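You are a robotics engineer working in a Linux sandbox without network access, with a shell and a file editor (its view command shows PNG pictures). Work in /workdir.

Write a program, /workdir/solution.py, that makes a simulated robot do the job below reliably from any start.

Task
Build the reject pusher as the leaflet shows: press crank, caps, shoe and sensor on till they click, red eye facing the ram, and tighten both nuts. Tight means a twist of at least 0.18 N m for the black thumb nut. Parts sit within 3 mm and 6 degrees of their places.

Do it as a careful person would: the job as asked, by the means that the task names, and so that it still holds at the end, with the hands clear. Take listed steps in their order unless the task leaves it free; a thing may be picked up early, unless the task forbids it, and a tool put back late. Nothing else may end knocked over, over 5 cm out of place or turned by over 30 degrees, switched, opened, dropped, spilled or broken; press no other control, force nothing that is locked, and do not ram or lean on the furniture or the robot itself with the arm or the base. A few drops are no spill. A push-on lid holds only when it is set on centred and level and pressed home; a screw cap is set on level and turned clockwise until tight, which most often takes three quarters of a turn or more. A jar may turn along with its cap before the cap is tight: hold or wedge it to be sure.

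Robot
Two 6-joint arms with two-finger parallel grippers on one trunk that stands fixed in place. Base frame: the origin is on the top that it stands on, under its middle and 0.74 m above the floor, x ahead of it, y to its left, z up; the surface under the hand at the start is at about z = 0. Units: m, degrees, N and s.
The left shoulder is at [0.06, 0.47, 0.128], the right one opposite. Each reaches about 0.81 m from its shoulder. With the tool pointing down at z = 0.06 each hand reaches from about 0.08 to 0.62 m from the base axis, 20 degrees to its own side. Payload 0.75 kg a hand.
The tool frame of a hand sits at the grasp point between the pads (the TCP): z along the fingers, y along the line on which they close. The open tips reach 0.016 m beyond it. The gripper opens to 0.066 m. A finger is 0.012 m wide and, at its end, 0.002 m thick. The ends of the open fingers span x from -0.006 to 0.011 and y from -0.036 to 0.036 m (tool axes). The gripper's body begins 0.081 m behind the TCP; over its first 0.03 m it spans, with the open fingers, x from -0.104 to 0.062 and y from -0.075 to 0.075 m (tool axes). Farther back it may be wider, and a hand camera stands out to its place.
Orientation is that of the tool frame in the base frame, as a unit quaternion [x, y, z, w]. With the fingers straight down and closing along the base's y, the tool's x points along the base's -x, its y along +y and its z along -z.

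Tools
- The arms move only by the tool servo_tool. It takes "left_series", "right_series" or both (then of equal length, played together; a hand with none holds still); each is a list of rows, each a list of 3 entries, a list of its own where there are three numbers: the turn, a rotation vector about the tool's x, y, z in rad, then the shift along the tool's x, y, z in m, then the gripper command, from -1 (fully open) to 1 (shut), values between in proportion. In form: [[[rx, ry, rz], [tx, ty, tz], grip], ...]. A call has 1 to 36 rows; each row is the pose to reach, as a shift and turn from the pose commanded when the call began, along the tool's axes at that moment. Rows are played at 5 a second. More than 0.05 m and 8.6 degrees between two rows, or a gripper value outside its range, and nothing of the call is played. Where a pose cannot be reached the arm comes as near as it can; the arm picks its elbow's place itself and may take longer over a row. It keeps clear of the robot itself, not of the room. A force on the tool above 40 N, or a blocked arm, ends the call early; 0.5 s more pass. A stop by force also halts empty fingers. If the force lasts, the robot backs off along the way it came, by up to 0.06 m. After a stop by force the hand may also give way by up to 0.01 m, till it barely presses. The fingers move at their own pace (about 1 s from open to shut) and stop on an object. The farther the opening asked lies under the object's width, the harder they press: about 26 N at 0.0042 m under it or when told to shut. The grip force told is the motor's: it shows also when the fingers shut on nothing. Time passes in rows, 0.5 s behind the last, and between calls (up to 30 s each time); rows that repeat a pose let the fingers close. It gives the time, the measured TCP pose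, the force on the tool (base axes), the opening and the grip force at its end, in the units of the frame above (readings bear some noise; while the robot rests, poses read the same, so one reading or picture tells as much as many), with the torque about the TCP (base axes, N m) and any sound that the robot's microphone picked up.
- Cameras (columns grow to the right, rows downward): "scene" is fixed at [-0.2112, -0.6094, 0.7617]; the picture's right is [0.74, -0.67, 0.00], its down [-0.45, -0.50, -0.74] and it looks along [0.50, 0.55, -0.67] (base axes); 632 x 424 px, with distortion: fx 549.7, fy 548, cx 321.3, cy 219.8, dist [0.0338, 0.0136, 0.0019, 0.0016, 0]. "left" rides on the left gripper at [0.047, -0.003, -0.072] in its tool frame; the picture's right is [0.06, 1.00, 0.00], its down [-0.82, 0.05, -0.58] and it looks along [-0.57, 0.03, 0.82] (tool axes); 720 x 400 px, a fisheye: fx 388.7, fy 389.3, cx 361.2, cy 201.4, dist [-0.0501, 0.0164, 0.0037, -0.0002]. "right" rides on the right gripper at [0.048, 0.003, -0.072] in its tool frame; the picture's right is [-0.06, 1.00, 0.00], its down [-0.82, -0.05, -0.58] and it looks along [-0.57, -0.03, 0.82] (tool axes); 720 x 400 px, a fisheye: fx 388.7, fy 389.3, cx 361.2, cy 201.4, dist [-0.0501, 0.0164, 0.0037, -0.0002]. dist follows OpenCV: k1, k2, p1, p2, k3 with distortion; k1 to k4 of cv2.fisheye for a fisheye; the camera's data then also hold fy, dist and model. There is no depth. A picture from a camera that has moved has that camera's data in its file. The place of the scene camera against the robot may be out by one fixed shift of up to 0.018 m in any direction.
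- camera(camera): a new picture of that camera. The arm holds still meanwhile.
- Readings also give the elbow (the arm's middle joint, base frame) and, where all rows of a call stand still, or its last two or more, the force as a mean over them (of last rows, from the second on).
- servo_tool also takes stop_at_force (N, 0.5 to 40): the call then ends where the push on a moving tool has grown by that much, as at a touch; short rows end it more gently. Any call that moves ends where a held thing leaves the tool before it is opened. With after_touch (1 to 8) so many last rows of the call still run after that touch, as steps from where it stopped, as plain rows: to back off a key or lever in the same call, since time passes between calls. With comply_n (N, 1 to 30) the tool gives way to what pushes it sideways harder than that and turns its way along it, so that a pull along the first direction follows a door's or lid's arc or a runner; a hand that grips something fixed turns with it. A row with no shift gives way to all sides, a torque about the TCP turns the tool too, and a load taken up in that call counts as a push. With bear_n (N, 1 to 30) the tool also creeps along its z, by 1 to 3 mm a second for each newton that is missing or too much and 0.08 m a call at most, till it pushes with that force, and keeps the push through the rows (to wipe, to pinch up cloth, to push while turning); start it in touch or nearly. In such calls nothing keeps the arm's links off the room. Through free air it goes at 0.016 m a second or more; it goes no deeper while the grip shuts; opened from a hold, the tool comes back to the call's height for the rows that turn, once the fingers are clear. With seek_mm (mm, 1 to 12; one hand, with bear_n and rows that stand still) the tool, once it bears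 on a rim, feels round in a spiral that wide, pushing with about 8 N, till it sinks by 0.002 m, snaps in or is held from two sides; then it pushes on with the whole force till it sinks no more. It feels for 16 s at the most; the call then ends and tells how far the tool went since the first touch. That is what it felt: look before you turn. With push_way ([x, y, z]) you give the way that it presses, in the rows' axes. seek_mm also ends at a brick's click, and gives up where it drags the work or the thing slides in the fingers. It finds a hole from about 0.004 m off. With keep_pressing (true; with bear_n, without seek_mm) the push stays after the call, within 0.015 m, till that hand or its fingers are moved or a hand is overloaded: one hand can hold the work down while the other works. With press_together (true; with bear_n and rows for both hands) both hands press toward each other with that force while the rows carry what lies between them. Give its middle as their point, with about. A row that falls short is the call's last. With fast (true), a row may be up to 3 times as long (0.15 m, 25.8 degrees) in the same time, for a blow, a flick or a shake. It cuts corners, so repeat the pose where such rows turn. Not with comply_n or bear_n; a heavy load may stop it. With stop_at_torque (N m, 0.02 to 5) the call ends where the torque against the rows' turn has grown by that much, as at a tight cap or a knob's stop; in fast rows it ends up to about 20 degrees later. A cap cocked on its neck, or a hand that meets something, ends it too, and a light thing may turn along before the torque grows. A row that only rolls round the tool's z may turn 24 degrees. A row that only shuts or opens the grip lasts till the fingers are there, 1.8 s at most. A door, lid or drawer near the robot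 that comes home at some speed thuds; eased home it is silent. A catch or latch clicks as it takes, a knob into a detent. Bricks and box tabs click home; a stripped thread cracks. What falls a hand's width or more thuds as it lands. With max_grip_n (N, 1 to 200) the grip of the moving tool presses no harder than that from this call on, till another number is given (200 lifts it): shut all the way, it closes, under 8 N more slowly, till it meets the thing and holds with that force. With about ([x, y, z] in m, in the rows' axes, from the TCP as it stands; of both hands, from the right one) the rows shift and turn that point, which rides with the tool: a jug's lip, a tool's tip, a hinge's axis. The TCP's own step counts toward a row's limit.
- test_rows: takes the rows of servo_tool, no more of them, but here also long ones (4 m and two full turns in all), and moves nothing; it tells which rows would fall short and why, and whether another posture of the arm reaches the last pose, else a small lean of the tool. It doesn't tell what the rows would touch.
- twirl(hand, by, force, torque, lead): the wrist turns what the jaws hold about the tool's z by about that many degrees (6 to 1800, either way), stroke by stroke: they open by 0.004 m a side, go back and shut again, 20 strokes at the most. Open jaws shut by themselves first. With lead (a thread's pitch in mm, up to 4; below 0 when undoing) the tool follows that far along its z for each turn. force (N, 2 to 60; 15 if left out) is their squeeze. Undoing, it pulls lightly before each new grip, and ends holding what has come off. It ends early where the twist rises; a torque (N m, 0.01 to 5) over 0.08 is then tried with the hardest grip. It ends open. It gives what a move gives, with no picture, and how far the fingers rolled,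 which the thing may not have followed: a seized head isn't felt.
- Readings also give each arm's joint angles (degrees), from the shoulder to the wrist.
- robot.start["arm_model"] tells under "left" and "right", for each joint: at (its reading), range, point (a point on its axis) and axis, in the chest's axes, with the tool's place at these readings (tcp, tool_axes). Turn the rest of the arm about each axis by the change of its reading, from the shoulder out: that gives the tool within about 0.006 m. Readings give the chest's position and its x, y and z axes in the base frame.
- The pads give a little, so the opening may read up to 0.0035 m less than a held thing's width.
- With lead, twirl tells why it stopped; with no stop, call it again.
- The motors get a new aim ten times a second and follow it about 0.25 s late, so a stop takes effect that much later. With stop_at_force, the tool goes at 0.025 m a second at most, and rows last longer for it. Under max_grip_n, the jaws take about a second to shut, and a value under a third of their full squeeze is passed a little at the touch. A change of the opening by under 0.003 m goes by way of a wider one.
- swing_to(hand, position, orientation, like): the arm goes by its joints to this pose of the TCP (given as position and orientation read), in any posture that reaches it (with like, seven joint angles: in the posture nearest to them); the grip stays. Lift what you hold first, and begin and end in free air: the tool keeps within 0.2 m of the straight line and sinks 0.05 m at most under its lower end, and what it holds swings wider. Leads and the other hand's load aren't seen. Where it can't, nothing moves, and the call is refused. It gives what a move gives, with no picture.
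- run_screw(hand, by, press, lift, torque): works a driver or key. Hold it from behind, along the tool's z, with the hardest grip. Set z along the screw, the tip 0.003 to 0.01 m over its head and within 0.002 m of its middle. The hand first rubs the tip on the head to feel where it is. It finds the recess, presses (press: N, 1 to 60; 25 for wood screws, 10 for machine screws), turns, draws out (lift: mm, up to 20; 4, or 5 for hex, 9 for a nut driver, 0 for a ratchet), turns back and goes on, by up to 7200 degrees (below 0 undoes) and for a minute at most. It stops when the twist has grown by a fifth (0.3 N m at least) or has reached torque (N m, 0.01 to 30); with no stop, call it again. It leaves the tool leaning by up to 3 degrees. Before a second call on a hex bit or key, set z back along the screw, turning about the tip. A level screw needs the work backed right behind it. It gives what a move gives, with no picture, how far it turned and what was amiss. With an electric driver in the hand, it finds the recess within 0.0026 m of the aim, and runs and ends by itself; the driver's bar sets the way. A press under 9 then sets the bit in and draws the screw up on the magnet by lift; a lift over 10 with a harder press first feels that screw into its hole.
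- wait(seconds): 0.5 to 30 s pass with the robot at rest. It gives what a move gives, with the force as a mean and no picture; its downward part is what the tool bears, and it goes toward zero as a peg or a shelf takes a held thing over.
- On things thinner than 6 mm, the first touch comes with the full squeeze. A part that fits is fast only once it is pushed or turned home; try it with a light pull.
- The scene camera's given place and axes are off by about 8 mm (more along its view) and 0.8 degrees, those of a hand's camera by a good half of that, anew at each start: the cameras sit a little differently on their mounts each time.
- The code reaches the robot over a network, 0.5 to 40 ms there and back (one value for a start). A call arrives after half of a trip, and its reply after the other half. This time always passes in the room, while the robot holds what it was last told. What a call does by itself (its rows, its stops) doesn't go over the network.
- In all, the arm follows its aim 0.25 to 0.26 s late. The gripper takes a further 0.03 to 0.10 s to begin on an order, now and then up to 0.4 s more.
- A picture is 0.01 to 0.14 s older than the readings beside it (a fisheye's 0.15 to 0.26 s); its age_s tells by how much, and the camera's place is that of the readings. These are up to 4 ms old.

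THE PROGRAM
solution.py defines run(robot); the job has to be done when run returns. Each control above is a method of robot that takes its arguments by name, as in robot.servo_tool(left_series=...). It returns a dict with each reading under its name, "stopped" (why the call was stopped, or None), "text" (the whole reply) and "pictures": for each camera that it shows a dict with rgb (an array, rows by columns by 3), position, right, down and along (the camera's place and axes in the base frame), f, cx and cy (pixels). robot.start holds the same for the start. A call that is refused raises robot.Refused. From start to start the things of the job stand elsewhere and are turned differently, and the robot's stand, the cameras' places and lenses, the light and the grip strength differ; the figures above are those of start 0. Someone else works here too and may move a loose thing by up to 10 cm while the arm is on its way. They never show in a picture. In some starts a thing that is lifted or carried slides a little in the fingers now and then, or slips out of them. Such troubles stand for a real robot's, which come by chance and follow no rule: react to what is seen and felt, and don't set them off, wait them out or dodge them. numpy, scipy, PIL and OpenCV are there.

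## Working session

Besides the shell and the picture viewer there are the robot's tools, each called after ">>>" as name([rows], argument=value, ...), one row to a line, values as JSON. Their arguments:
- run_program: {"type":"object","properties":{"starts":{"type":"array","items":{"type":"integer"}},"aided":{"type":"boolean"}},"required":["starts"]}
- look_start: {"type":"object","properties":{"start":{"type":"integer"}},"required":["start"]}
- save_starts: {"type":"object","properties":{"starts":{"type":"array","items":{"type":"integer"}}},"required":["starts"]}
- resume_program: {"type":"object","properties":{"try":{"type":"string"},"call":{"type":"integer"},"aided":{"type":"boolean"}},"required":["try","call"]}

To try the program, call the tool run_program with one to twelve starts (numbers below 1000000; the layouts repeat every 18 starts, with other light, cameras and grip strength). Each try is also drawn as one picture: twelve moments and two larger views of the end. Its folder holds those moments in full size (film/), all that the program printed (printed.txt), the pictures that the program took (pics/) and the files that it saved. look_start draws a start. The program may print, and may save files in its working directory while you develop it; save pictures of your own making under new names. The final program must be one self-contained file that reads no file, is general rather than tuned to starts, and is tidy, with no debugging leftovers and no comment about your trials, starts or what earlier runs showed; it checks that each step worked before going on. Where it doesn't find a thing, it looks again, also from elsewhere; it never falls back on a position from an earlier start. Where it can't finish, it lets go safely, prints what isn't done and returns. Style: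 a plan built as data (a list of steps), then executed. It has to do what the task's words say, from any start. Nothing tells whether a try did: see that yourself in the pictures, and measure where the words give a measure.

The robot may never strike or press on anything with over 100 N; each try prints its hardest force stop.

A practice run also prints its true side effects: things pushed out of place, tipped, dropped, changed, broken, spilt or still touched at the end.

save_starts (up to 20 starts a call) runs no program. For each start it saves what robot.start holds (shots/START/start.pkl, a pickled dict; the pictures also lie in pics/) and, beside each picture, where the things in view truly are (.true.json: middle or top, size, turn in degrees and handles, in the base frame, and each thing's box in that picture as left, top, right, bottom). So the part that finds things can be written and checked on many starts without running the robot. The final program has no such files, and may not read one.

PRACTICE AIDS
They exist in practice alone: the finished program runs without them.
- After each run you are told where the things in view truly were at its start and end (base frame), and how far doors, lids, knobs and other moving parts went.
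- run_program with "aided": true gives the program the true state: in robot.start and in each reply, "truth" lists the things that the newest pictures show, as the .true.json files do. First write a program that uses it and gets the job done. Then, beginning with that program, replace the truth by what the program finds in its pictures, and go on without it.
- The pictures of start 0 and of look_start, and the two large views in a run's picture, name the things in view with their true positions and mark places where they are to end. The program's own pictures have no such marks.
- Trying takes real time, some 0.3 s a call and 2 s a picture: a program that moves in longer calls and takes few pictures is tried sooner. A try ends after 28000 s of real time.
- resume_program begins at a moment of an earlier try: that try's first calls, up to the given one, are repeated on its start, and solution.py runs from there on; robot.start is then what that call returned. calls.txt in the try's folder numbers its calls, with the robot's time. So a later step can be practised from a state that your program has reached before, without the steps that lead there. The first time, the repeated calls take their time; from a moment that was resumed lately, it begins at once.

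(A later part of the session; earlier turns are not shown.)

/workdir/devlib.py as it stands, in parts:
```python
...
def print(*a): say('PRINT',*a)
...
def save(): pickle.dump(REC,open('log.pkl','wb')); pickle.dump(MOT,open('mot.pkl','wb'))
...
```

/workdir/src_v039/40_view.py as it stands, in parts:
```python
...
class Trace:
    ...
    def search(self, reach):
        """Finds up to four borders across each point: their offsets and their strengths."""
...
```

View /workdir/v/chk110.png

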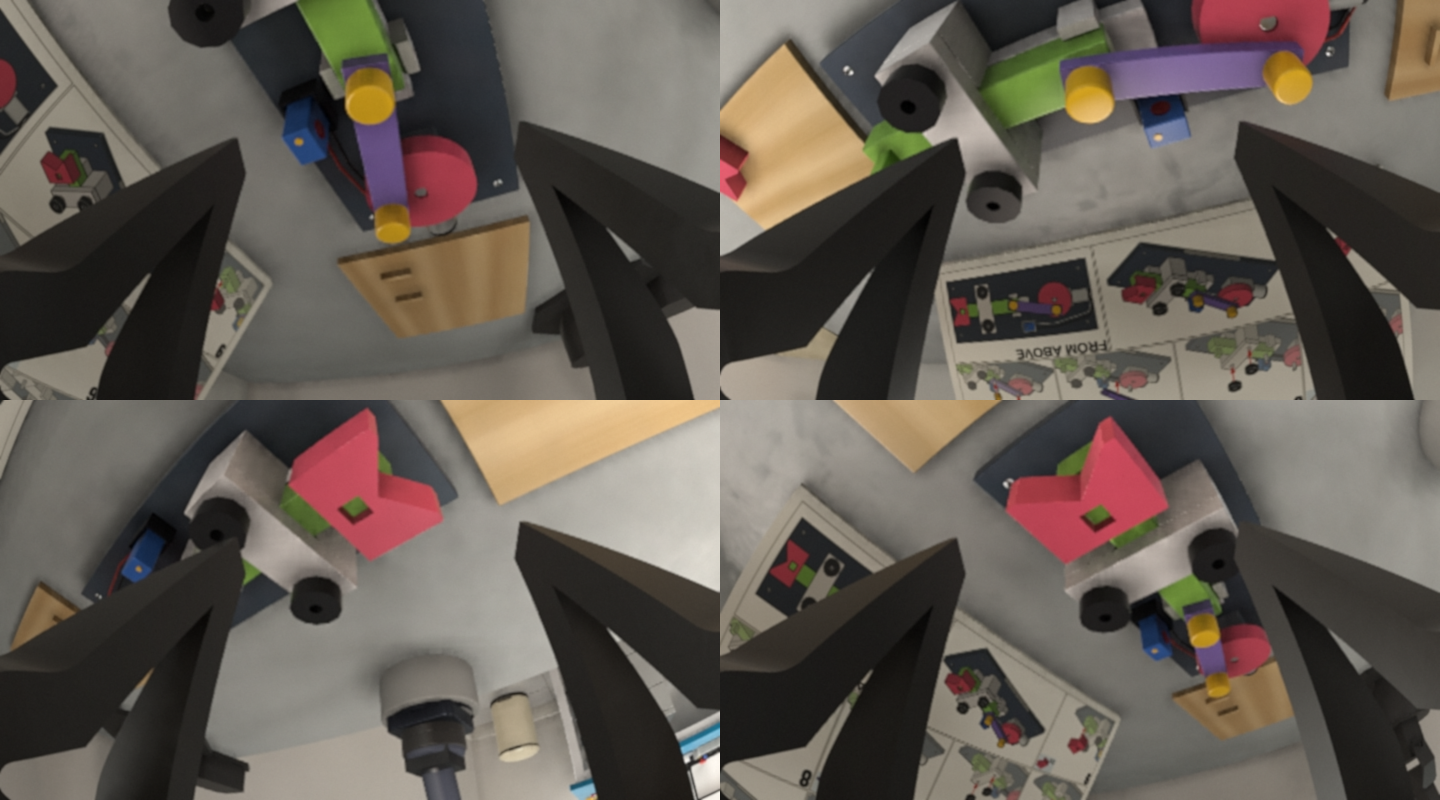

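```bash
cd /workdir && sed -n '488,511p;518,540p' runs/040_start109/calls.txt | tr '\n' ';'; python3 - <<'E'
import glob,re
from PIL import Image
d='runs/040_start109'
fs=sorted(glob.glob(d+'/pics/*.png'),key=lambda f:int(re.search(r'/(\d+)_[a-z]+\.png',f).group(1)))
cams=[int(l.split()[0]) for l in open(d+'/calls.txt') if 'camera' in l]
fs=fs[len(fs)-len(cams):]
sel=[(c,f) for c,f in zip(cams,fs) if 480<c<575]
print(len(fs),len(cams),[c for c,f in sel])
im=Image.new('RGB',(1440,267*((len(sel)+2)//3)))
for k,(c,f) in enumerate(sel): im.paste(Image.open(f).resize((480,267)),(480*(k%3),267*(k//3)))
im.save('v/chk109.png')
E
```

```text
488 735.8 s camera;489 740.1 s servo_tool;490 740.1 s camera;491 750.6 s servo_tool;492 756.9 s servo_tool;493 756.9 s camera;494 758.3 s servo_tool;495 759.8 s servo_tool;496 759.8 s camera;497 761.5 s servo_tool;498 762.7 s servo_tool;499 763.8 s servo_tool;500 764.9 s servo_tool;501 766.0 s servo_tool;502 767.1 s servo_tool;503 768.2 s servo_tool;504 769.4 s servo_tool;505 770.5 s servo_tool;506 772.2 s servo_tool;507 780.0 s servo_tool;508 780.9 s servo_tool;509 781.6 s swing_to;510 783.3 s servo_tool;511 784.0 s swing_to;518 796.8 s camera;519 804.4 s servo_tool;520 804.4 s camera;521 805.6 s servo_tool;522 807.1 s servo_tool;523 808.2 s servo_tool;524 808.2 s camera;525 809.8 s servo_tool;526 810.9 s servo_tool;527 812.0 s servo_tool;528 813.2 s servo_tool;529 814.3 s servo_tool;530 815.4 s servo_tool;531 816.5 s servo_tool;532 817.6 s servo_tool;533 818.7 s servo_tool;534 820.5 s servo_tool;535 828.2 s servo_tool;536 831.4 s servo_tool;537 832.1 s swing_to;538 833.8 s servo_tool;539 834.5 s swing_to;540 835.5 s servo_tool;181 181 [486, 488, 490, 493, 496, 514, 516, 518, 520, 524, 542, 544, 546, 548, 552, 556, 566, 568, 570, 572]
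```

View /workdir/v/chk109.png

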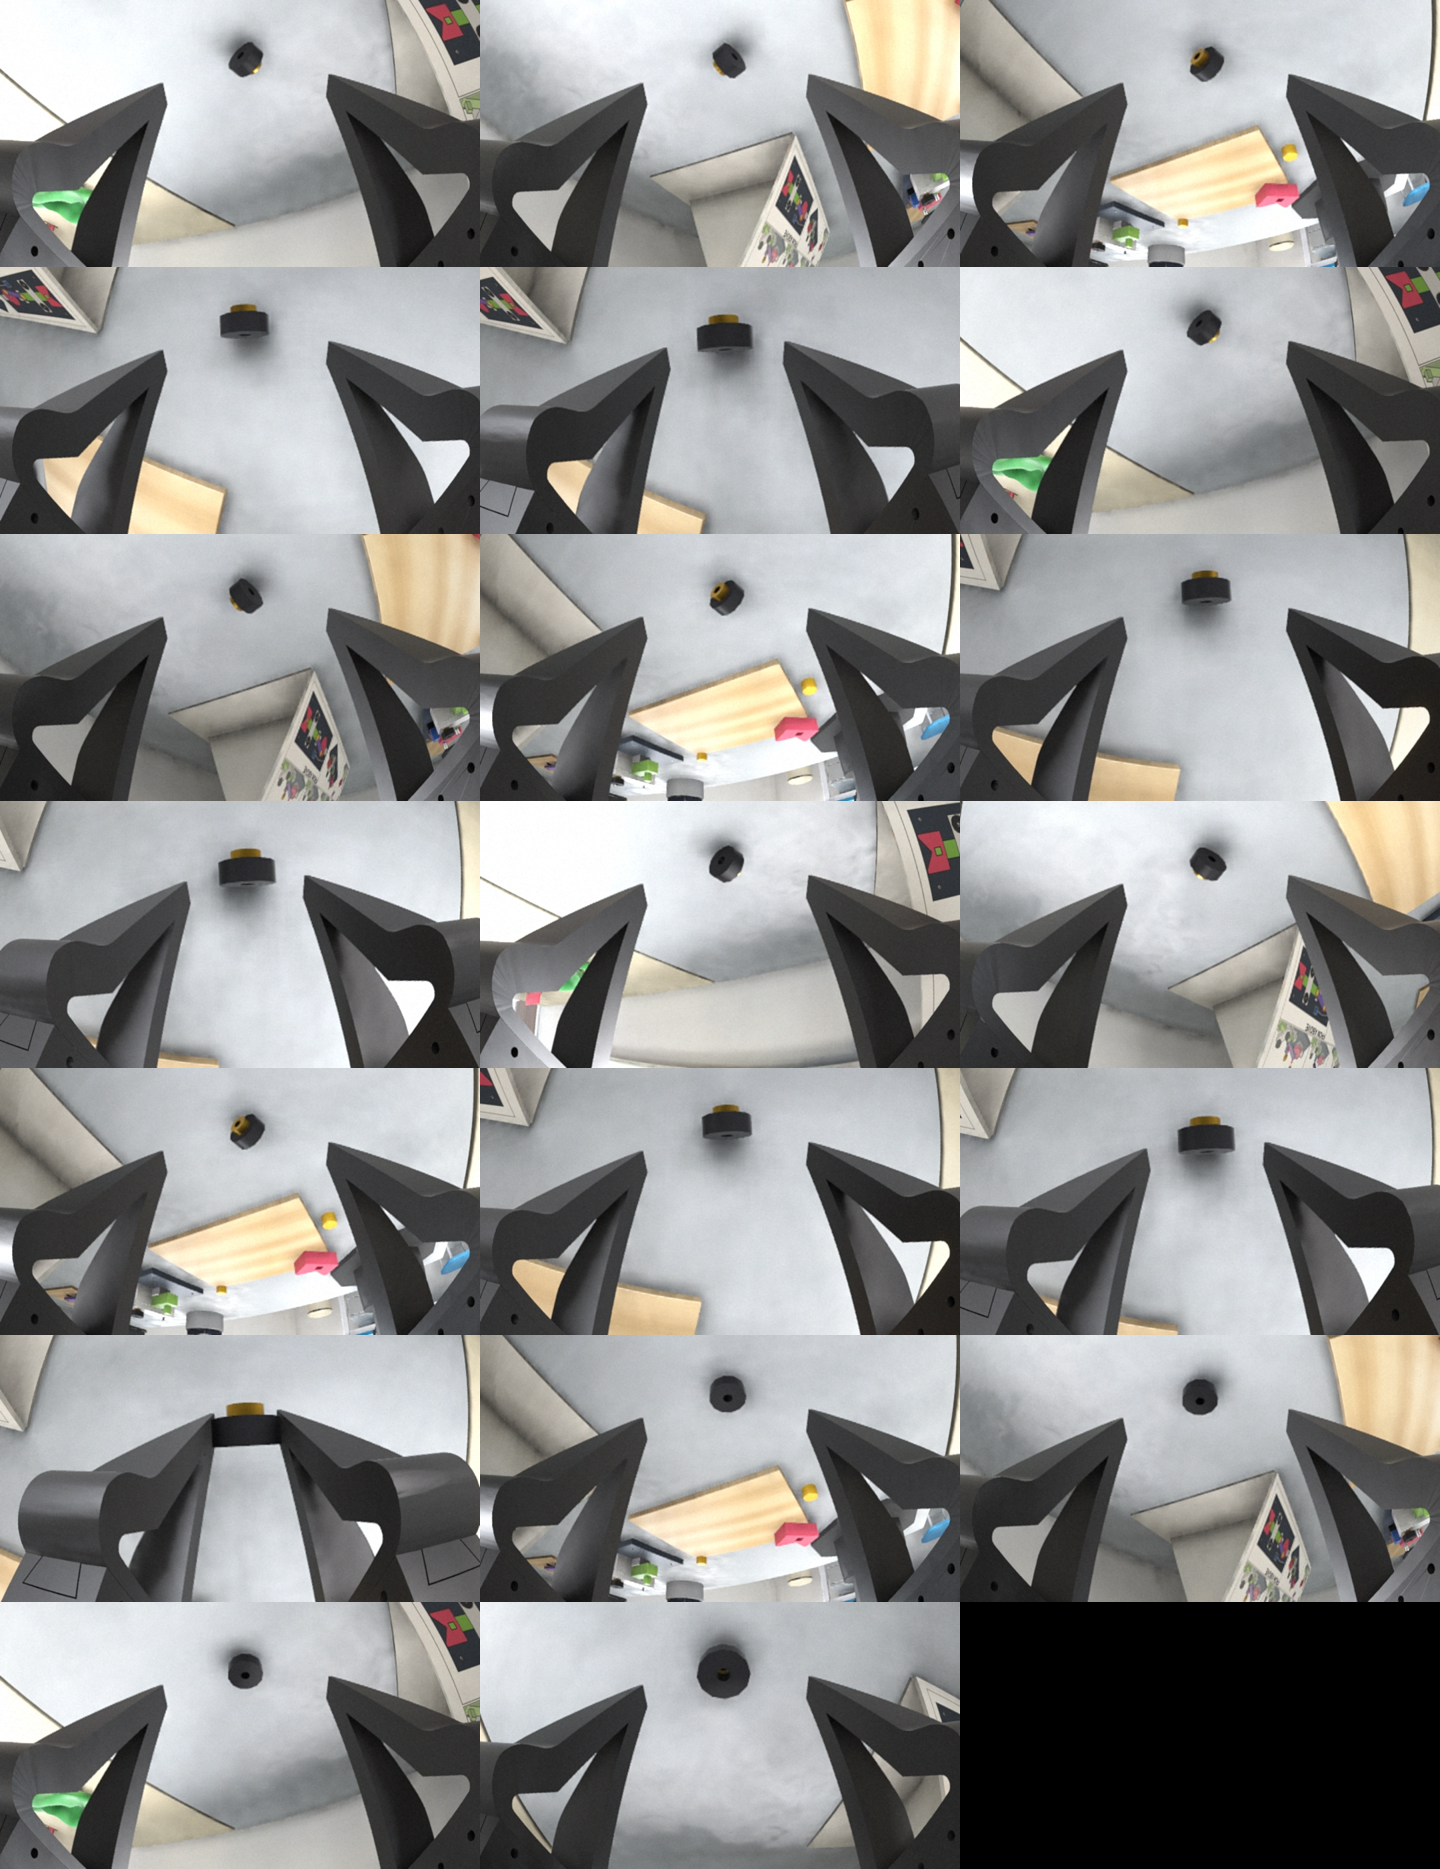

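>>> run_program(starts=[117,118,119,120,121,122,123,124,125])

```text
start 117: the program ran to its end; ended at 1527 s after 1314 calls; force stops 0; side effects: none; picture: runs/041_start117/film.png
truly, at the start (base frame, m): pusher base with its motor middle [0.236, 0.034, 0.034], turned 34.0 degrees; green ram middle [0.133, 0.303, 0.023], turned 160.0 degrees; purple link middle [0.303, 0.266, 0.019], turned -90.0 degrees; white bridge middle [0.171, -0.338, 0.012], turned 2.0 degrees; pink crank disc middle [0.436, 0.3, 0.014], turned -84.0 degrees; yellow pin cap middle [0.252, -0.348, 0.009], turned 171.0 degrees; yellow pin cap middle [0.298, -0.387, 0.007], turned -128.0 degrees; black thumb nut middle [0.437, -0.305, 0.008], turned -49.0 degrees; black thumb nut middle [0.224, -0.411, 0.008], turned 8.0 degrees; pink pusher shoe middle [0.141, -0.208, 0.014], turned 141.0 degrees; blue sensor middle [0.179, 0.392, 0.024], turned -113.0 degrees; right parts board of the reject pusher middle [0.25, -0.231, 0.004], turned -96.0 degrees; leaflet middle [0.54, -0.043, 0.133], turned -79.0 degrees; left parts board of the reject pusher middle [0.263, 0.314, 0.008], turned -90.0 degrees
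truly, at the end (base frame, m): pusher base with its motor middle [0.238, 0.036, 0.034], turned 33.0 degrees; green ram middle [0.286, 0.068, 0.046], turned 33.0 degrees; purple link middle [0.203, 0.023, 0.052], turned 21.0 degrees; white bridge middle [0.289, 0.071, 0.053], turned -147.0 degrees; pink crank disc middle [0.175, -0.006, 0.05], turned 33.0 degrees; yellow pin cap middle [0.165, 0.009, 0.063], turned 38.0 degrees; yellow pin cap middle [0.24, 0.038, 0.063], turned 13.0 degrees; black thumb nut middle [0.272, 0.096, 0.066], turned -23.0 degrees; black thumb nut middle [0.306, 0.044, 0.066], turned 175.0 degrees; pink pusher shoe middle [0.337, 0.102, 0.058], turned 34.0 degrees; blue sensor middle [0.198, 0.059, 0.034], turned 34.0 degrees; left parts board of the reject pusher middle [0.263, 0.314, 0.008], turned -90.0 degrees; right parts board of the reject pusher middle [0.25, -0.231, 0.004], turned -96.0 degrees; leaflet middle [0.54, -0.043, 0.133], turned -79.0 degrees

start 118: the program ran to its end; ended at 1497 s after 1384 calls; force stops 0; side effects: none; picture: runs/041_start118/film.png
truly, at the start (base frame, m): pusher base with its motor middle [0.28, 0.031, 0.034], turned -98.0 degrees; green ram middle [0.229, 0.323, 0.026], turned 51.0 degrees; purple link middle [0.303, 0.266, 0.019], turned -90.0 degrees; white bridge middle [0.045, -0.184, 0.005], turned 145.0 degrees; pink crank disc middle [0.436, 0.371, 0.014], turned -28.0 degrees; yellow pin cap middle [0.097, -0.295, 0.007], turned -41.0 degrees; yellow pin cap middle [0.36, -0.188, 0.007], turned 162.0 degrees; black thumb nut middle [0.216, -0.328, 0.016], turned -13.0 degrees; black thumb nut middle [0.306, -0.333, 0.016], turned -58.0 degrees; pink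 pusher shoe middle [0.133, -0.141, 0.01], turned 161.0 degrees; blue sensor middle [0.083, 0.244, 0.016], turned -62.0 degrees; left parts board of the reject pusher middle [0.263, 0.314, 0.008], turned -90.0 degrees; leaflet middle [0.522, 0.053, 0.133], turned -97.0 degrees; right parts board of the reject pusher middle [0.263, -0.246, 0.004], turned -90.0 degrees
truly, at the end (base frame, m): pusher base with its motor middle [0.279, 0.03, 0.034], turned -99.0 degrees; green ram middle [0.27, -0.026, 0.046], turned -98.0 degrees; purple link middle [0.294, 0.065, 0.052], turned -112.0 degrees; white bridge middle [0.269, -0.031, 0.053], turned 81.0 degrees; pink crank disc middle [0.29, 0.104, 0.05], turned -99.0 degrees; yellow pin cap middle [0.278, 0.029, 0.063], turned 49.0 degrees; yellow pin cap middle [0.308, 0.101, 0.063], turned -166.0 degrees; black thumb nut middle [0.238, -0.026, 0.066], turned -56.0 degrees; black thumb nut middle [0.3, -0.036, 0.066], turned -1.0 degrees; pink pusher shoe middle [0.261, -0.086, 0.058], turned -99.0 degrees; blue sensor middle [0.322, 0.044, 0.034], turned -99.0 degrees; left parts board of the reject pusher middle [0.263, 0.314, 0.008], turned -90.0 degrees; right parts board of the reject pusher middle [0.263, -0.246, 0.004], turned -90.0 degrees; leaflet middle [0.522, 0.053, 0.133], turned -97.0 degrees
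crank: it has moved
crank: it is not where it was seen

start 119: the program ran to its end; ended at 1221 s after 990 calls; force stops 0; side effects: none; picture: runs/041_start119/film.png
truly, at the start (base frame, m): pusher base with its motor middle [0.268, 0.022, 0.034], turned -83.0 degrees; green ram middle [0.09, 0.217, 0.018], turned -117.0 degrees; purple link middle [0.303, 0.266, 0.019], turned -90.0 degrees; white bridge middle [0.228, -0.321, 0.013], turned 151.0 degrees; pink crank disc middle [0.453, 0.326, 0.014], turned -122.0 degrees; yellow pin cap middle [0.289, -0.419, 0.007], turned 46.0 degrees; yellow pin cap middle [0.139, -0.217, 0.007], turned -173.0 degrees; black thumb nut middle [0.253, -0.227, 0.016], turned -176.0 degrees; black thumb nut middle [0.116, -0.159, 0.008], turned 165.0 degrees; pink pusher shoe middle [0.053, -0.184, 0.01], turned -13.0 degrees; blue sensor middle [0.211, 0.431, 0.016], turned 84.0 degrees; left parts board of the reject pusher middle [0.263, 0.314, 0.008], turned -90.0 degrees; leaflet middle [0.548, 0.035, 0.133], turned -98.0 degrees; right parts board of the reject pusher middle [0.263, -0.246, 0.004], turned -90.0 degrees
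truly, at the end (base frame, m): pusher base with its motor middle [0.267, 0.021, 0.034], turned -84.0 degrees; green ram middle [0.273, -0.036, 0.046], turned -84.0 degrees; purple link middle [0.272, 0.058, 0.052], turned -97.0 degrees; white bridge middle [0.273, -0.041, 0.053], turned 96.0 degrees; pink crank disc middle [0.259, 0.096, 0.05], turned -84.0 degrees; yellow pin cap middle [0.267, 0.019, 0.063], turned 108.0 degrees; yellow pin cap middle [0.277, 0.098, 0.063], turned 25.0 degrees; black thumb nut middle [0.304, -0.037, 0.066], turned -154.0 degrees; black thumb nut middle [0.242, -0.044, 0.066], turned 132.0 degrees; pink pusher shoe middle [0.279, -0.097, 0.058], turned -84.0 degrees; blue sensor middle [0.305, 0.045, 0.034], turned -84.0 degrees; left parts board of the reject pusher middle [0.263, 0.314, 0.008], turned -90.0 degrees; right parts board of the reject pusher middle [0.263, -0.246, 0.004], turned -90.0 degrees; leaflet middle [0.548, 0.035, 0.133], turned -98.0 degrees

start 120: the program ran to its end; ended at 1471 s after 1399 calls; force stops 0; side effects: none; picture: runs/041_start120/film.png
truly, at the start (base frame, m): pusher base with its motor middle [0.224, 0.031, 0.034], turned 28.0 degrees; green ram middle [0.326, 0.489, 0.018], turned 5.0 degrees; purple link middle [0.303, 0.266, 0.019], turned -90.0 degrees; white bridge middle [0.17, -0.375, 0.005], turned -88.0 degrees; pink crank disc middle [0.172, 0.311, 0.021], turned 83.0 degrees; yellow pin cap middle [0.174, -0.119, 0.007], turned 68.0 degrees; yellow pin cap middle [0.192, -0.316, 0.015], turned -55.0 degrees; black thumb nut middle [0.242, -0.236, 0.016], turned -63.0 degrees; black thumb nut middle [0.134, -0.285, 0.008], turned 79.0 degrees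; pink pusher shoe middle [0.345, -0.181, 0.018], turned 172.0 degrees; blue sensor middle [0.393, 0.367, 0.016], turned 88.0 degrees; left parts board of the reject pusher middle [0.263, 0.314, 0.008], turned -90.0 degrees; leaflet middle [0.547, 0.104, 0.133], turned -105.0 degrees; right parts board of the reject pusher middle [0.263, -0.246, 0.004], turned -90.0 degrees
truly, at the end (base frame, m): pusher base with its motor middle [0.224, 0.033, 0.034], turned 29.0 degrees; green ram middle [0.274, 0.06, 0.046], turned 29.0 degrees; purple link middle [0.188, 0.023, 0.052], turned 16.0 degrees; white bridge middle [0.278, 0.063, 0.053], turned 29.0 degrees; pink crank disc middle [0.158, -0.004, 0.05], turned 29.0 degrees; yellow pin cap middle [0.149, 0.012, 0.063], turned 19.0 degrees; yellow pin cap middle [0.226, 0.034, 0.063], turned -1.0 degrees; black thumb nut middle [0.263, 0.089, 0.066], turned -93.0 degrees; black thumb nut middle [0.293, 0.035, 0.066], turned -8.0 degrees; pink pusher shoe middle [0.328, 0.089, 0.058], turned 29.0 degrees; blue sensor middle [0.186, 0.059, 0.034], turned 29.0 degrees; left parts board of the reject pusher middle [0.263, 0.314, 0.008], turned -90.0 degrees; right parts board of the reject pusher middle [0.263, -0.245, 0.004], turned -90.0 degrees; leaflet middle [0.547, 0.104, 0.133], turned -105.0 degrees
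bridge: it cannot be made out in the hand

start 121: the program ran to its end; ended at 1797 s after 1426 calls; force stops 0; side effects: none; picture: runs/041_start121/film.png
truly, at the start (base frame, m): pusher base with its motor middle [0.277, 0.017, 0.034], turned -90.0 degrees; green ram middle [0.132, 0.28, 0.024], turned -35.0 degrees; purple link middle [0.287, 0.278, 0.019], turned -88.0 degrees; white bridge middle [0.075, -0.191, 0.005], turned -141.0 degrees; pink crank disc middle [0.521, 0.377, 0.014], turned -135.0 degrees; yellow pin cap middle [0.304, -0.387, 0.007], turned -140.0 degrees; yellow pin cap middle [0.423, -0.257, 0.007], turned -6.0 degrees; black thumb nut middle [0.245, -0.403, 0.008], turned 11.0 degrees; black thumb nut middle [0.163, -0.283, 0.008], turned -90.0 degrees; pink pusher shoe middle [0.105, -0.073, 0.01], turned -124.0 degrees; blue sensor middle [0.084, 0.058, 0.016], turned -109.0 degrees; leaflet middle [0.514, 0.018, 0.133], turned -100.0 degrees; right parts board of the reject pusher middle [0.263, -0.246, 0.004], turned -90.0 degrees; left parts board of the reject pusher middle [0.245, 0.325, 0.008], turned -88.0 degrees
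truly, at the end (base frame, m): pusher base with its motor middle [0.277, 0.017, 0.034], turned -90.0 degrees; green ram middle [0.277, -0.04, 0.046], turned -90.0 degrees; purple link middle [0.286, 0.053, 0.052], turned -104.0 degrees; white bridge middle [0.277, -0.045, 0.053], turned -91.0 degrees; pink crank disc middle [0.278, 0.092, 0.05], turned -91.0 degrees; yellow pin cap middle [0.277, 0.015, 0.063], turned -82.0 degrees; yellow pin cap middle [0.296, 0.091, 0.063], turned 46.0 degrees; black thumb nut middle [0.246, -0.045, 0.066], turned 45.0 degrees; black thumb nut middle [0.308, -0.046, 0.066], turned -51.0 degrees; pink pusher shoe middle [0.277, -0.101, 0.058], turned -90.0 degrees; blue sensor middle [0.319, 0.036, 0.034], turned -90.0 degrees; left parts board of the reject pusher middle [0.245, 0.325, 0.008], turned -88.0 degrees; right parts board of the reject pusher middle [0.263, -0.246, 0.004], turned -90.0 degrees; leaflet middle [0.514, 0.018, 0.133], turned -100.0 degrees
ram: stopped in row 1 (right hand): the held thing left the tool; the commanded pose is now the measured one
bridge: it has moved
bridge: it is not where it was seen

start 122: the program ran to its end; ended at 1246 s after 1187 calls; force stops 0; side effects: none; picture: runs/041_start122/film.png
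truly, at the start (base frame, m): pusher base with its motor middle [0.285, -0.019, 0.034], turned -78.0 degrees; green ram middle [0.051, 0.264, 0.018], turned -83.0 degrees; purple link middle [0.303, 0.216, 0.019], turned -90.0 degrees; white bridge middle [0.18, -0.232, 0.013], turned 59.0 degrees; pink crank disc middle [0.137, 0.186, 0.014], turned -110.0 degrees; yellow pin cap middle [0.435, -0.33, 0.007], turned 29.0 degrees; yellow pin cap middle [0.194, -0.313, 0.015], turned -27.0 degrees; black thumb nut middle [0.076, -0.146, 0.008], turned -170.0 degrees; black thumb nut middle [0.323, -0.327, 0.016], turned 166.0 degrees; pink pusher shoe middle [0.268, -0.47, 0.01], turned -125.0 degrees; blue sensor middle [0.29, 0.381, 0.016], turned -106.0 degrees; left parts board of the reject pusher middle [0.263, 0.264, 0.008], turned -90.0 degrees; leaflet middle [0.529, 0.033, 0.133], turned -77.0 degrees; right parts board of the reject pusher middle [0.263, -0.296, 0.004], turned -90.0 degrees
truly, at the end (base frame, m): pusher base with its motor middle [0.285, -0.019, 0.034], turned -78.0 degrees; green ram middle [0.297, -0.075, 0.046], turned -78.0 degrees; purple link middle [0.286, 0.018, 0.052], turned -91.0 degrees; white bridge middle [0.298, -0.08, 0.053], turned -78.0 degrees; pink crank disc middle [0.27, 0.054, 0.05], turned -78.0 degrees; yellow pin cap middle [0.286, -0.022, 0.063], turned 80.0 degrees; yellow pin cap middle [0.288, 0.058, 0.063], turned -153.0 degrees; black thumb nut middle [0.268, -0.086, 0.066], turned 121.0 degrees; black thumb nut middle [0.328, -0.073, 0.066], turned -150.0 degrees; pink pusher shoe middle [0.309, -0.135, 0.058], turned -78.0 degrees; blue sensor middle [0.321, 0.009, 0.034], turned -78.0 degrees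; right parts board of the reject pusher middle [0.263, -0.296, 0.004], turned -90.0 degrees; left parts board of the reject pusher middle [0.263, 0.264, 0.008], turned -90.0 degrees; leaflet middle [0.529, 0.033, 0.133], turned -77.0 degrees

start 123: the program ran to its end; ended at 1623 s after 1240 calls; force stops 0; side effects: none; picture: runs/041_start123/film.png
truly, at the start (base frame, m): pusher base with its motor middle [0.263, -0.016, 0.034], turned -90.0 degrees; green ram middle [0.164, 0.14, 0.016], turned -2.0 degrees; purple link middle [0.304, 0.225, 0.019], turned -90.0 degrees; white bridge middle [0.31, -0.213, 0.013], turned 71.0 degrees; pink crank disc middle [0.024, 0.192, 0.014], turned -140.0 degrees; yellow pin cap middle [0.404, -0.366, 0.007], turned -131.0 degrees; yellow pin cap middle [0.166, -0.235, 0.01], turned -86.0 degrees; black thumb nut middle [0.302, -0.467, 0.008], turned 98.0 degrees; black thumb nut middle [0.058, -0.263, 0.008], turned 46.0 degrees; pink pusher shoe middle [0.231, -0.443, 0.01], turned 122.0 degrees; blue sensor middle [0.07, 0.264, 0.016], turned 3.0 degrees; leaflet middle [0.524, -0.086, 0.133], turned -98.0 degrees; left parts board of the reject pusher middle [0.263, 0.272, 0.008], turned -90.0 degrees; right parts board of the reject pusher middle [0.257, -0.305, 0.004], turned -93.0 degrees
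truly, at the end (base frame, m): pusher base with its motor middle [0.262, -0.017, 0.034], turned -90.0 degrees; green ram middle [0.262, -0.075, 0.046], turned -90.0 degrees; purple link middle [0.271, 0.019, 0.052], turned -103.0 degrees; white bridge middle [0.263, -0.079, 0.053], turned 90.0 degrees; pink crank disc middle [0.263, 0.058, 0.05], turned -91.0 degrees; yellow pin cap middle [0.262, -0.02, 0.063], turned -65.0 degrees; yellow pin cap middle [0.281, 0.058, 0.063], turned -149.0 degrees; black thumb nut middle [0.231, -0.079, 0.066], turned 65.0 degrees; black thumb nut middle [0.293, -0.079, 0.066], turned 19.0 degrees; pink pusher shoe middle [0.262, -0.136, 0.058], turned -90.0 degrees; blue sensor middle [0.303, 0.003, 0.034], turned -90.0 degrees; right parts board of the reject pusher middle [0.257, -0.305, 0.004], turned -93.0 degrees; left parts board of the reject pusher middle [0.263, 0.272, 0.008], turned -90.0 degrees; leaflet middle [0.524, -0.086, 0.133], turned -98.0 degrees
second nut: it has moved
second nut: it is not where it was seen

start 124: the program ran to its end; ended at 1498 s after 1545 calls; force stops 0; side effects: none; picture: runs/041_start124/film.png
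truly, at the start (base frame, m): pusher base with its motor middle [0.149, -0.014, 0.034], turned 79.0 degrees; green ram middle [0.034, 0.199, 0.018], turned 18.0 degrees; purple link middle [0.303, 0.216, 0.019], turned -90.0 degrees; white bridge middle [0.173, -0.227, 0.011], turned 180.0 degrees; pink crank disc middle [0.111, 0.333, 0.014], turned 95.0 degrees; yellow pin cap middle [0.368, -0.272, 0.007], turned 152.0 degrees; yellow pin cap middle [0.376, -0.161, 0.007], turned -66.0 degrees; black thumb nut middle [0.372, 0.021, 0.008], turned -118.0 degrees; black thumb nut middle [0.244, -0.459, 0.008], turned 82.0 degrees; pink pusher shoe middle [0.356, -0.365, 0.016], turned -78.0 degrees; blue sensor middle [0.219, 0.439, 0.016], turned 154.0 degrees; left parts board of the reject pusher middle [0.263, 0.264, 0.008], turned -90.0 degrees; leaflet middle [0.507, -0.07, 0.133], turned -90.0 degrees; right parts board of the reject pusher middle [0.263, -0.296, 0.004], turned -90.0 degrees
truly, at the end (base frame, m): pusher base with its motor middle [0.149, -0.012, 0.034], turned 79.0 degrees; green ram middle [0.16, 0.046, 0.046], turned 79.0 degrees; purple link middle [0.134, -0.045, 0.052], turned 66.0 degrees; white bridge middle [0.161, 0.049, 0.053], turned -101.0 degrees; pink crank disc middle [0.134, -0.086, 0.05], turned 79.0 degrees; yellow pin cap middle [0.15, -0.008, 0.063], turned 60.0 degrees; yellow pin cap middle [0.117, -0.082, 0.063], turned -145.0 degrees; black thumb nut middle [0.13, 0.055, 0.066], turned -110.0 degrees; black thumb nut middle [0.191, 0.043, 0.066], turned -111.0 degrees; pink pusher shoe middle [0.172, 0.106, 0.058], turned 79.0 degrees; blue sensor middle [0.105, -0.024, 0.034], turned 79.0 degrees; right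 parts board of the reject pusher middle [0.263, -0.296, 0.004], turned -90.0 degrees; left parts board of the reject pusher middle [0.263, 0.264, 0.008], turned -90.0 degrees; leaflet middle [0.507, -0.07, 0.133], turned -90.0 degrees

start 125: the program ran to its end; ended at 1354 s after 1463 calls; force stops 0; side effects: none; picture: runs/041_start125/film.png
truly, at the start (base frame, m): pusher base with its motor middle [0.272, 0.042, 0.034], turned -90.0 degrees; green ram middle [0.026, 0.301, 0.018], turned 53.0 degrees; purple link middle [0.303, 0.266, 0.019], turned -90.0 degrees; white bridge middle [0.381, -0.178, 0.005], turned -179.0 degrees; pink crank disc middle [0.253, 0.489, 0.014], turned -177.0 degrees; yellow pin cap middle [0.38, -0.058, 0.007], turned 162.0 degrees; yellow pin cap middle [0.288, -0.245, 0.015], turned 150.0 degrees; black thumb nut middle [0.095, -0.32, 0.008], turned 46.0 degrees; black thumb nut middle [0.248, -0.405, 0.008], turned -168.0 degrees; pink pusher shoe middle [0.114, -0.052, 0.01], turned 171.0 degrees; blue sensor middle [0.186, 0.115, 0.016], turned -6.0 degrees; left parts board of the reject pusher middle [0.263, 0.314, 0.008], turned -90.0 degrees; leaflet middle [0.539, 0.093, 0.133], turned -90.0 degrees; right parts board of the reject pusher middle [0.263, -0.246, 0.004], turned -90.0 degrees
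truly, at the end (base frame, m): pusher base with its motor middle [0.271, 0.041, 0.034], turned -91.0 degrees; green ram middle [0.27, -0.016, 0.046], turned -91.0 degrees; purple link middle [0.28, 0.077, 0.052], turned -104.0 degrees; white bridge middle [0.271, -0.02, 0.053], turned 89.0 degrees; pink crank disc middle [0.272, 0.116, 0.05], turned -90.0 degrees; yellow pin cap middle [0.29, 0.116, 0.063], turned -43.0 degrees; yellow pin cap middle [0.271, 0.039, 0.063], turned -164.0 degrees; black thumb nut middle [0.301, -0.021, 0.066], turned 46.0 degrees; black thumb nut middle [0.239, -0.02, 0.066], turned -144.0 degrees; pink pusher shoe middle [0.269, -0.077, 0.058], turned -91.0 degrees; blue sensor middle [0.312, 0.061, 0.034], turned -91.0 degrees; left parts board of the reject pusher middle [0.263, 0.314, 0.008], turned -90.0 degrees; right parts board of the reject pusher middle [0.263, -0.246, 0.004], turned -90.0 degrees; leaflet middle [0.539, 0.093, 0.133], turned -90.0 degrees
```

```bash
cd /workdir && cp solution.py final_041.py && ls runs/041_start121 && cat > solution.py <<'E'
def run(robot):
    print(robot.start['text'][:900])
    r=robot.camera(camera='right')
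    r=robot.camera(camera='scene')
    for k in range(4):
        r=robot.servo_tool(right_series=[[[0,0,0],[0,0,-0.003],-0.38]]*3)
        print(r['right_position'],r['right_wrist_force'])
E
```

```text
calls.txt
film
film.png
pics
printed.txt
solution.py
```

>>> resume_program(try="040_start109", call=505)

```text
start 109: the program ran to its end; ended at 775 s after 6 calls; force stops 0; side effects: none; picture: runs/042_start109/film.png
truly, at the start (base frame, m): pusher base with its motor middle [0.226, -0.003, 0.034], turned -87.0 degrees; green ram middle [0.118, 0.27, 0.023], turned 128.0 degrees; purple link middle [0.277, 0.243, 0.019], turned -98.0 degrees; white bridge middle [0.352, 0.023, 0.005], turned 143.0 degrees; pink crank disc middle [0.364, 0.269, 0.014], turned -120.0 degrees; yellow pin cap middle [0.175, -0.19, 0.015], turned 40.0 degrees; yellow pin cap middle [0.267, -0.414, 0.007], turned 20.0 degrees; black thumb nut middle [0.317, -0.414, 0.012], turned 5.0 degrees; black thumb nut middle [0.371, -0.215, 0.008], turned 84.0 degrees; pink pusher shoe middle [0.188, -0.367, 0.018], turned 134.0 degrees; blue sensor middle [0.229, 0.341, 0.024], turned -61.0 degrees; left parts board of the reject pusher middle [0.243, 0.296, 0.008], turned -98.0 degrees; leaflet middle [0.539, -0.084, 0.133], turned -97.0 degrees; right parts board of the reject pusher middle [0.252, -0.289, 0.004], turned -94.0 degrees
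truly, at the end (base frame, m): pusher base with its motor middle [0.226, -0.003, 0.034], turned -87.0 degrees; green ram middle [0.229, -0.061, 0.046], turned -87.0 degrees; purple link middle [0.277, 0.243, 0.019], turned -98.0 degrees; white bridge middle [0.23, -0.065, 0.053], turned -87.0 degrees; pink crank disc middle [0.222, 0.072, 0.05], turned -87.0 degrees; yellow pin cap middle [0.175, -0.19, 0.015], turned 40.0 degrees; yellow pin cap middle [0.267, -0.414, 0.007], turned 20.0 degrees; black thumb nut middle [0.43, -0.401, 0.012], turned -79.0 degrees; black thumb nut middle [0.261, -0.063, 0.066], turned 117.0 degrees; pink pusher shoe middle [0.188, -0.367, 0.018], turned 134.0 degrees; blue sensor middle [0.266, 0.019, 0.034], turned -87.0 degrees; right parts board of the reject pusher middle [0.252, -0.289, 0.004], turned -94.0 degrees; left parts board of the reject pusher middle [0.243, 0.296, 0.008], turned -98.0 degrees; leaflet middle [0.539, -0.084, 0.133], turned -97.0 degrees
time_s: 770.5
left_position: [0.3341, 0.3902, 0.2545]
left_orientation: [-0.024, 1.0, -0.002, 0.002]
left_wrist_force: [0.2, 0.3, -0.7]
left_mean force: [0.0, -0.16, -0.13]
left_torque: [-0.04, 0.0, 0.0]
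left_gripper_width: 0.066
left_gripper_force: 0.0
left_joint angles: [16.2, -14.0, 0.0, 100.0, 0.2, 93.7, 18.9]
left_elbow: [0.0459, 0.474, 0.4339]
right_position: [0.4225, -0.3975, 0.0206]
right_orientation: [0.957, 0.07, 0.234, -0.16]
right_wrist_force: [-2.4, -0.5, 10.6]
right_mean force: [-3.06, -1.66, 10.83]
right_torque: [-0.5, -0.21, -0.16]
right_gripper_width: 0.0458
right_gripper_force: 0.0
right_joint angles: [1.0, 5.5, 0.0, 135.3, 59.4, 22.6, 120.0]
right_elbow: [0.1481, -0.468, 0.4209]
right joints allow a turn about the tool's z of: [50.0, -290.0]
chest position: [-0.0, 0.0001, 0.1279]
chest axes: [[1.0, 0.0, 0.0002], [0.0, 1.0, -0.0002], [-0.0002, 0.0002, 1.0]]
[0.4221, -0.3975, 0.0206] [2.6, 1.6, 3.0]
[0.4206, -0.3977, 0.0204] [8.9, 1.1, -1.1]
[0.4187, -0.3981, 0.0208] [13.0, 0.9, -1.5]
[0.4162, -0.3985, 0.0208] [11.0, 2.5, -3.6]
```

```bash
cd /workdir && cp final_041.py solution.py && md5sum solution.py
```

```text
0733621260d93e3034d465937f2a2c09  solution.py
```

View /workdir/runs/041_start121/film.png

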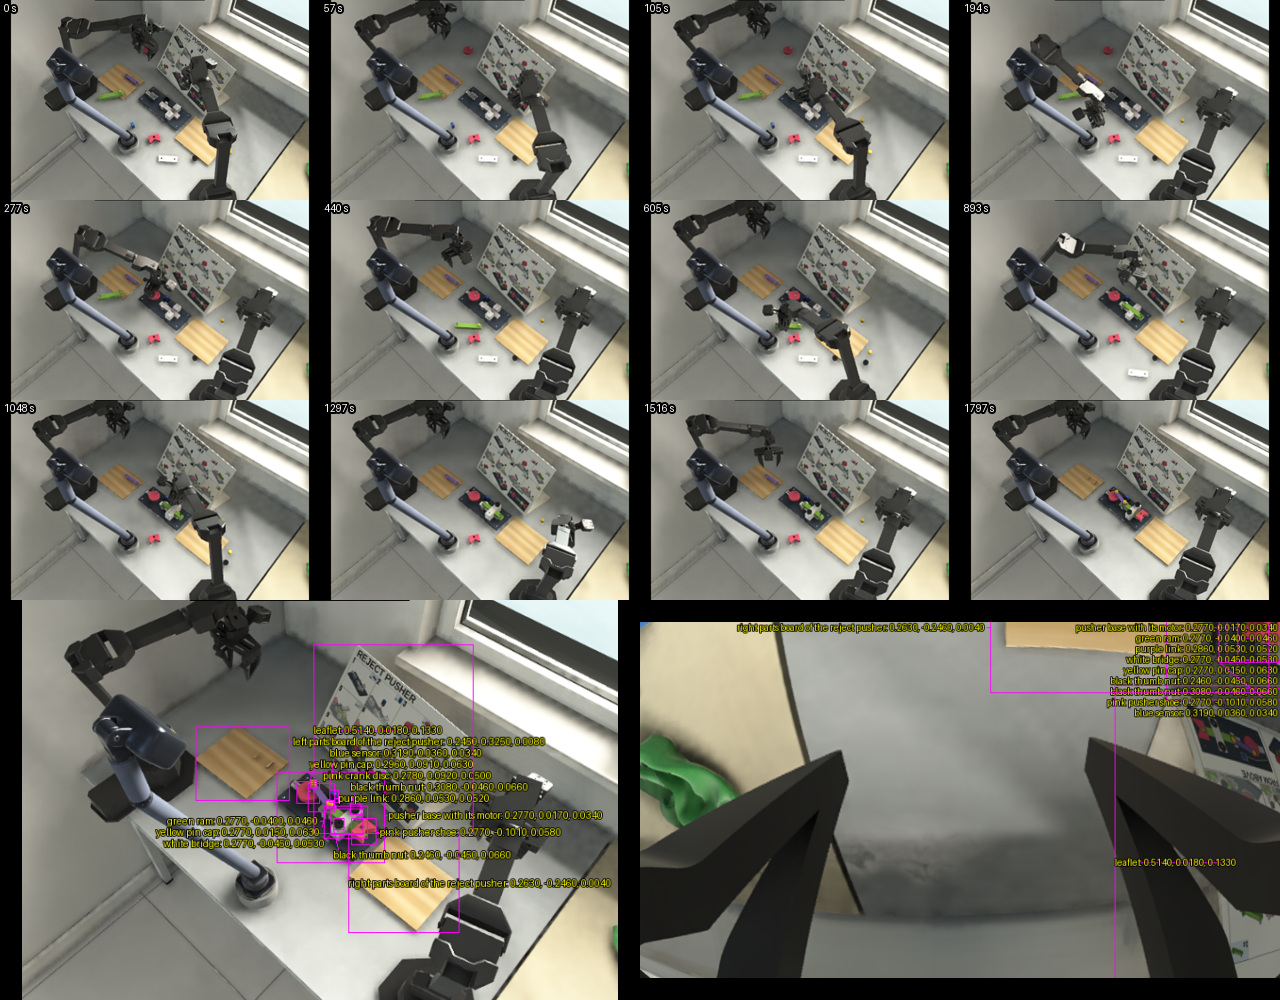

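```bash
cd /workdir && cat > endchk.py <<'E'
import numpy as np,sys
# start: base ram link bridge crank shoe sensor (x y yaw) | caps | nuts
D=open(sys.argv[1]).read()
S=[(58,0,0,360),(-36,9,-13,180),(62.4,0,0,180),(-75,0,0,360),(119,0,0,360),(-20,41,0,360)]
for l in D.strip().split('\n'):
    n,r=l.split(':'); a,c,u=[np.array(p.split(),float) for p in r.split('|')]
    a=a.reshape(-1,3); b=a[0]; t=np.radians(b[2]); R=np.array([[np.cos(t),np.sin(t)],[-np.sin(t),np.cos(t)]])
    d=[np.linalg.norm(R@(p[:2]-b[:2])-s[:2]) for p,s in zip(a[1:],S)]
    y=[abs((p[2]-b[2]-s[2]+s[3]/2)%s[3]-s[3]/2) for p,s in zip(a[1:],S)]
    for pts,ss in((c,[(-75,18),(3,0)]),(u,[(62.4,31),(62.4,-31)])):
        d+=[min(np.linalg.norm(R@(p-b[:2])-s) for s in ss) for p in pts.reshape(-1,2)]
    print(n,len(d),'parts, worst %.1f mm %.0f deg'%(max(d),max(y)))
E
cat > ends41.txt <<'E'
108:268 32 -88 269 -25 -88 275 69 -101 270 -29 -88 266 107 -88 271 -86 -88 308 54 -88|283 108 268 30|301 -29 239 -30
109:226 -3 -87 229 -61 -87 233 33 -100 229 -65 -87 222 72 -87 232 -122 -87 266 19 -87|239 73 226 -6|198 -67 260 -63
110:255 20 -87 258 -37 -87 262 57 -100 258 -42 -87 251 95 -87 261 -98 -87 295 42 -87|269 96|227 -43 289 -40
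111:213 -17 -90 212 -74 -90 222 19 -103 212 -78 -90 213 58 -91 212 -135 -90 254 3 -90|231 58 212 -19|243 -79 181 -79
112:231 -21 -94 227 -79 -94 242 14 -107 227 -83 86 237 53 -95 222 -140 -94 274 -4 -94|231 -24 255 52|258 -85 196 -81
113:281 28 -83 289 -29 -83 286 65 -96 289 -33 -82 271 103 -83 296 -90 -83 319 53 -83|289 105 281 25|319 -29 258 -37
114:302 38 -91 302 -19 -91 312 74 -104 302 -23 -91 303 113 -92 301 -80 -91 343 57 -91|321 112 302 36|270 -24 332 -25
115:211 -13 -91 211 -71 -91 220 23 -103 211 -75 -90 212 62 -90 210 -132 -91 253 7 -90|230 62 212 -16|242 -75 180 -75
116:261 -18 -91 261 -75 -91 271 19 -103 260 -80 90 262 57 -92 260 -136 -91 303 2 -90|262 -20 280 57|292 -80 230 -79
117:238 36 33 286 68 33 203 23 21 289 71 -147 175 -6 33 337 102 34 198 59 34|165 9 240 38|272 96 306 44
118:279 30 -99 270 -26 -98 294 65 -112 269 -31 81 290 104 -99 261 -86 -99 322 44 -99|278 29 308 101|238 -26 300 -36
119:267 21 -84 273 -36 -84 272 58 -97 273 -41 96 259 96 -84 279 -97 -84 305 45 -84|267 19 277 98|304 -37 242 -44
120:224 33 29 274 60 29 188 23 16 278 63 29 158 -4 29 328 89 29 186 59 29|149 12 226 34|263 89 293 35
121:277 17 -90 277 -40 -90 286 53 -104 277 -45 -91 278 92 -91 277 -101 -90 319 36 -90|277 15 296 91|246 -45 308 -46
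122:285 -19 -78 297 -75 -78 286 18 -91 298 -80 -78 270 54 -78 309 -135 -78 321 9 -78|286 -22 288 58|268 -86 328 -73
123:262 -17 -90 262 -75 -90 271 19 -103 263 -79 90 263 58 -91 262 -136 -90 303 3 -90|262 -20 281 58|231 -79 293 -79
124:149 -12 79 160 46 79 134 -45 66 161 49 -101 134 -86 79 172 106 79 105 -24 79|150 -8 117 -82|130 55 191 43
125:271 41 -91 270 -16 -91 280 77 -104 271 -20 89 272 116 -90 269 -77 -91 312 61 -91|290 116 271 39|301 -21 239 -20
E
python3 endchk.py ends41.txt
```

```text
108 10 parts, worst 1.5 mm 0 deg
109 10 parts, worst 1.1 mm 0 deg
110 9 parts, worst 1.0 mm 0 deg
111 10 parts, worst 1.7 mm 1 deg
112 10 parts, worst 1.1 mm 1 deg
113 10 parts, worst 1.2 mm 1 deg
114 10 parts, worst 1.8 mm 1 deg
115 10 parts, worst 1.4 mm 1 deg
116 10 parts, worst 1.5 mm 1 deg
117 10 parts, worst 1.7 mm 1 deg
118 10 parts, worst 2.0 mm 1 deg
119 10 parts, worst 1.0 mm 0 deg
120 10 parts, worst 1.7 mm 0 deg
121 10 parts, worst 1.4 mm 1 deg
122 10 parts, worst 1.0 mm 0 deg
123 10 parts, worst 1.1 mm 1 deg
124 10 parts, worst 1.2 mm 0 deg
125 10 parts, worst 1.8 mm 1 deg
```

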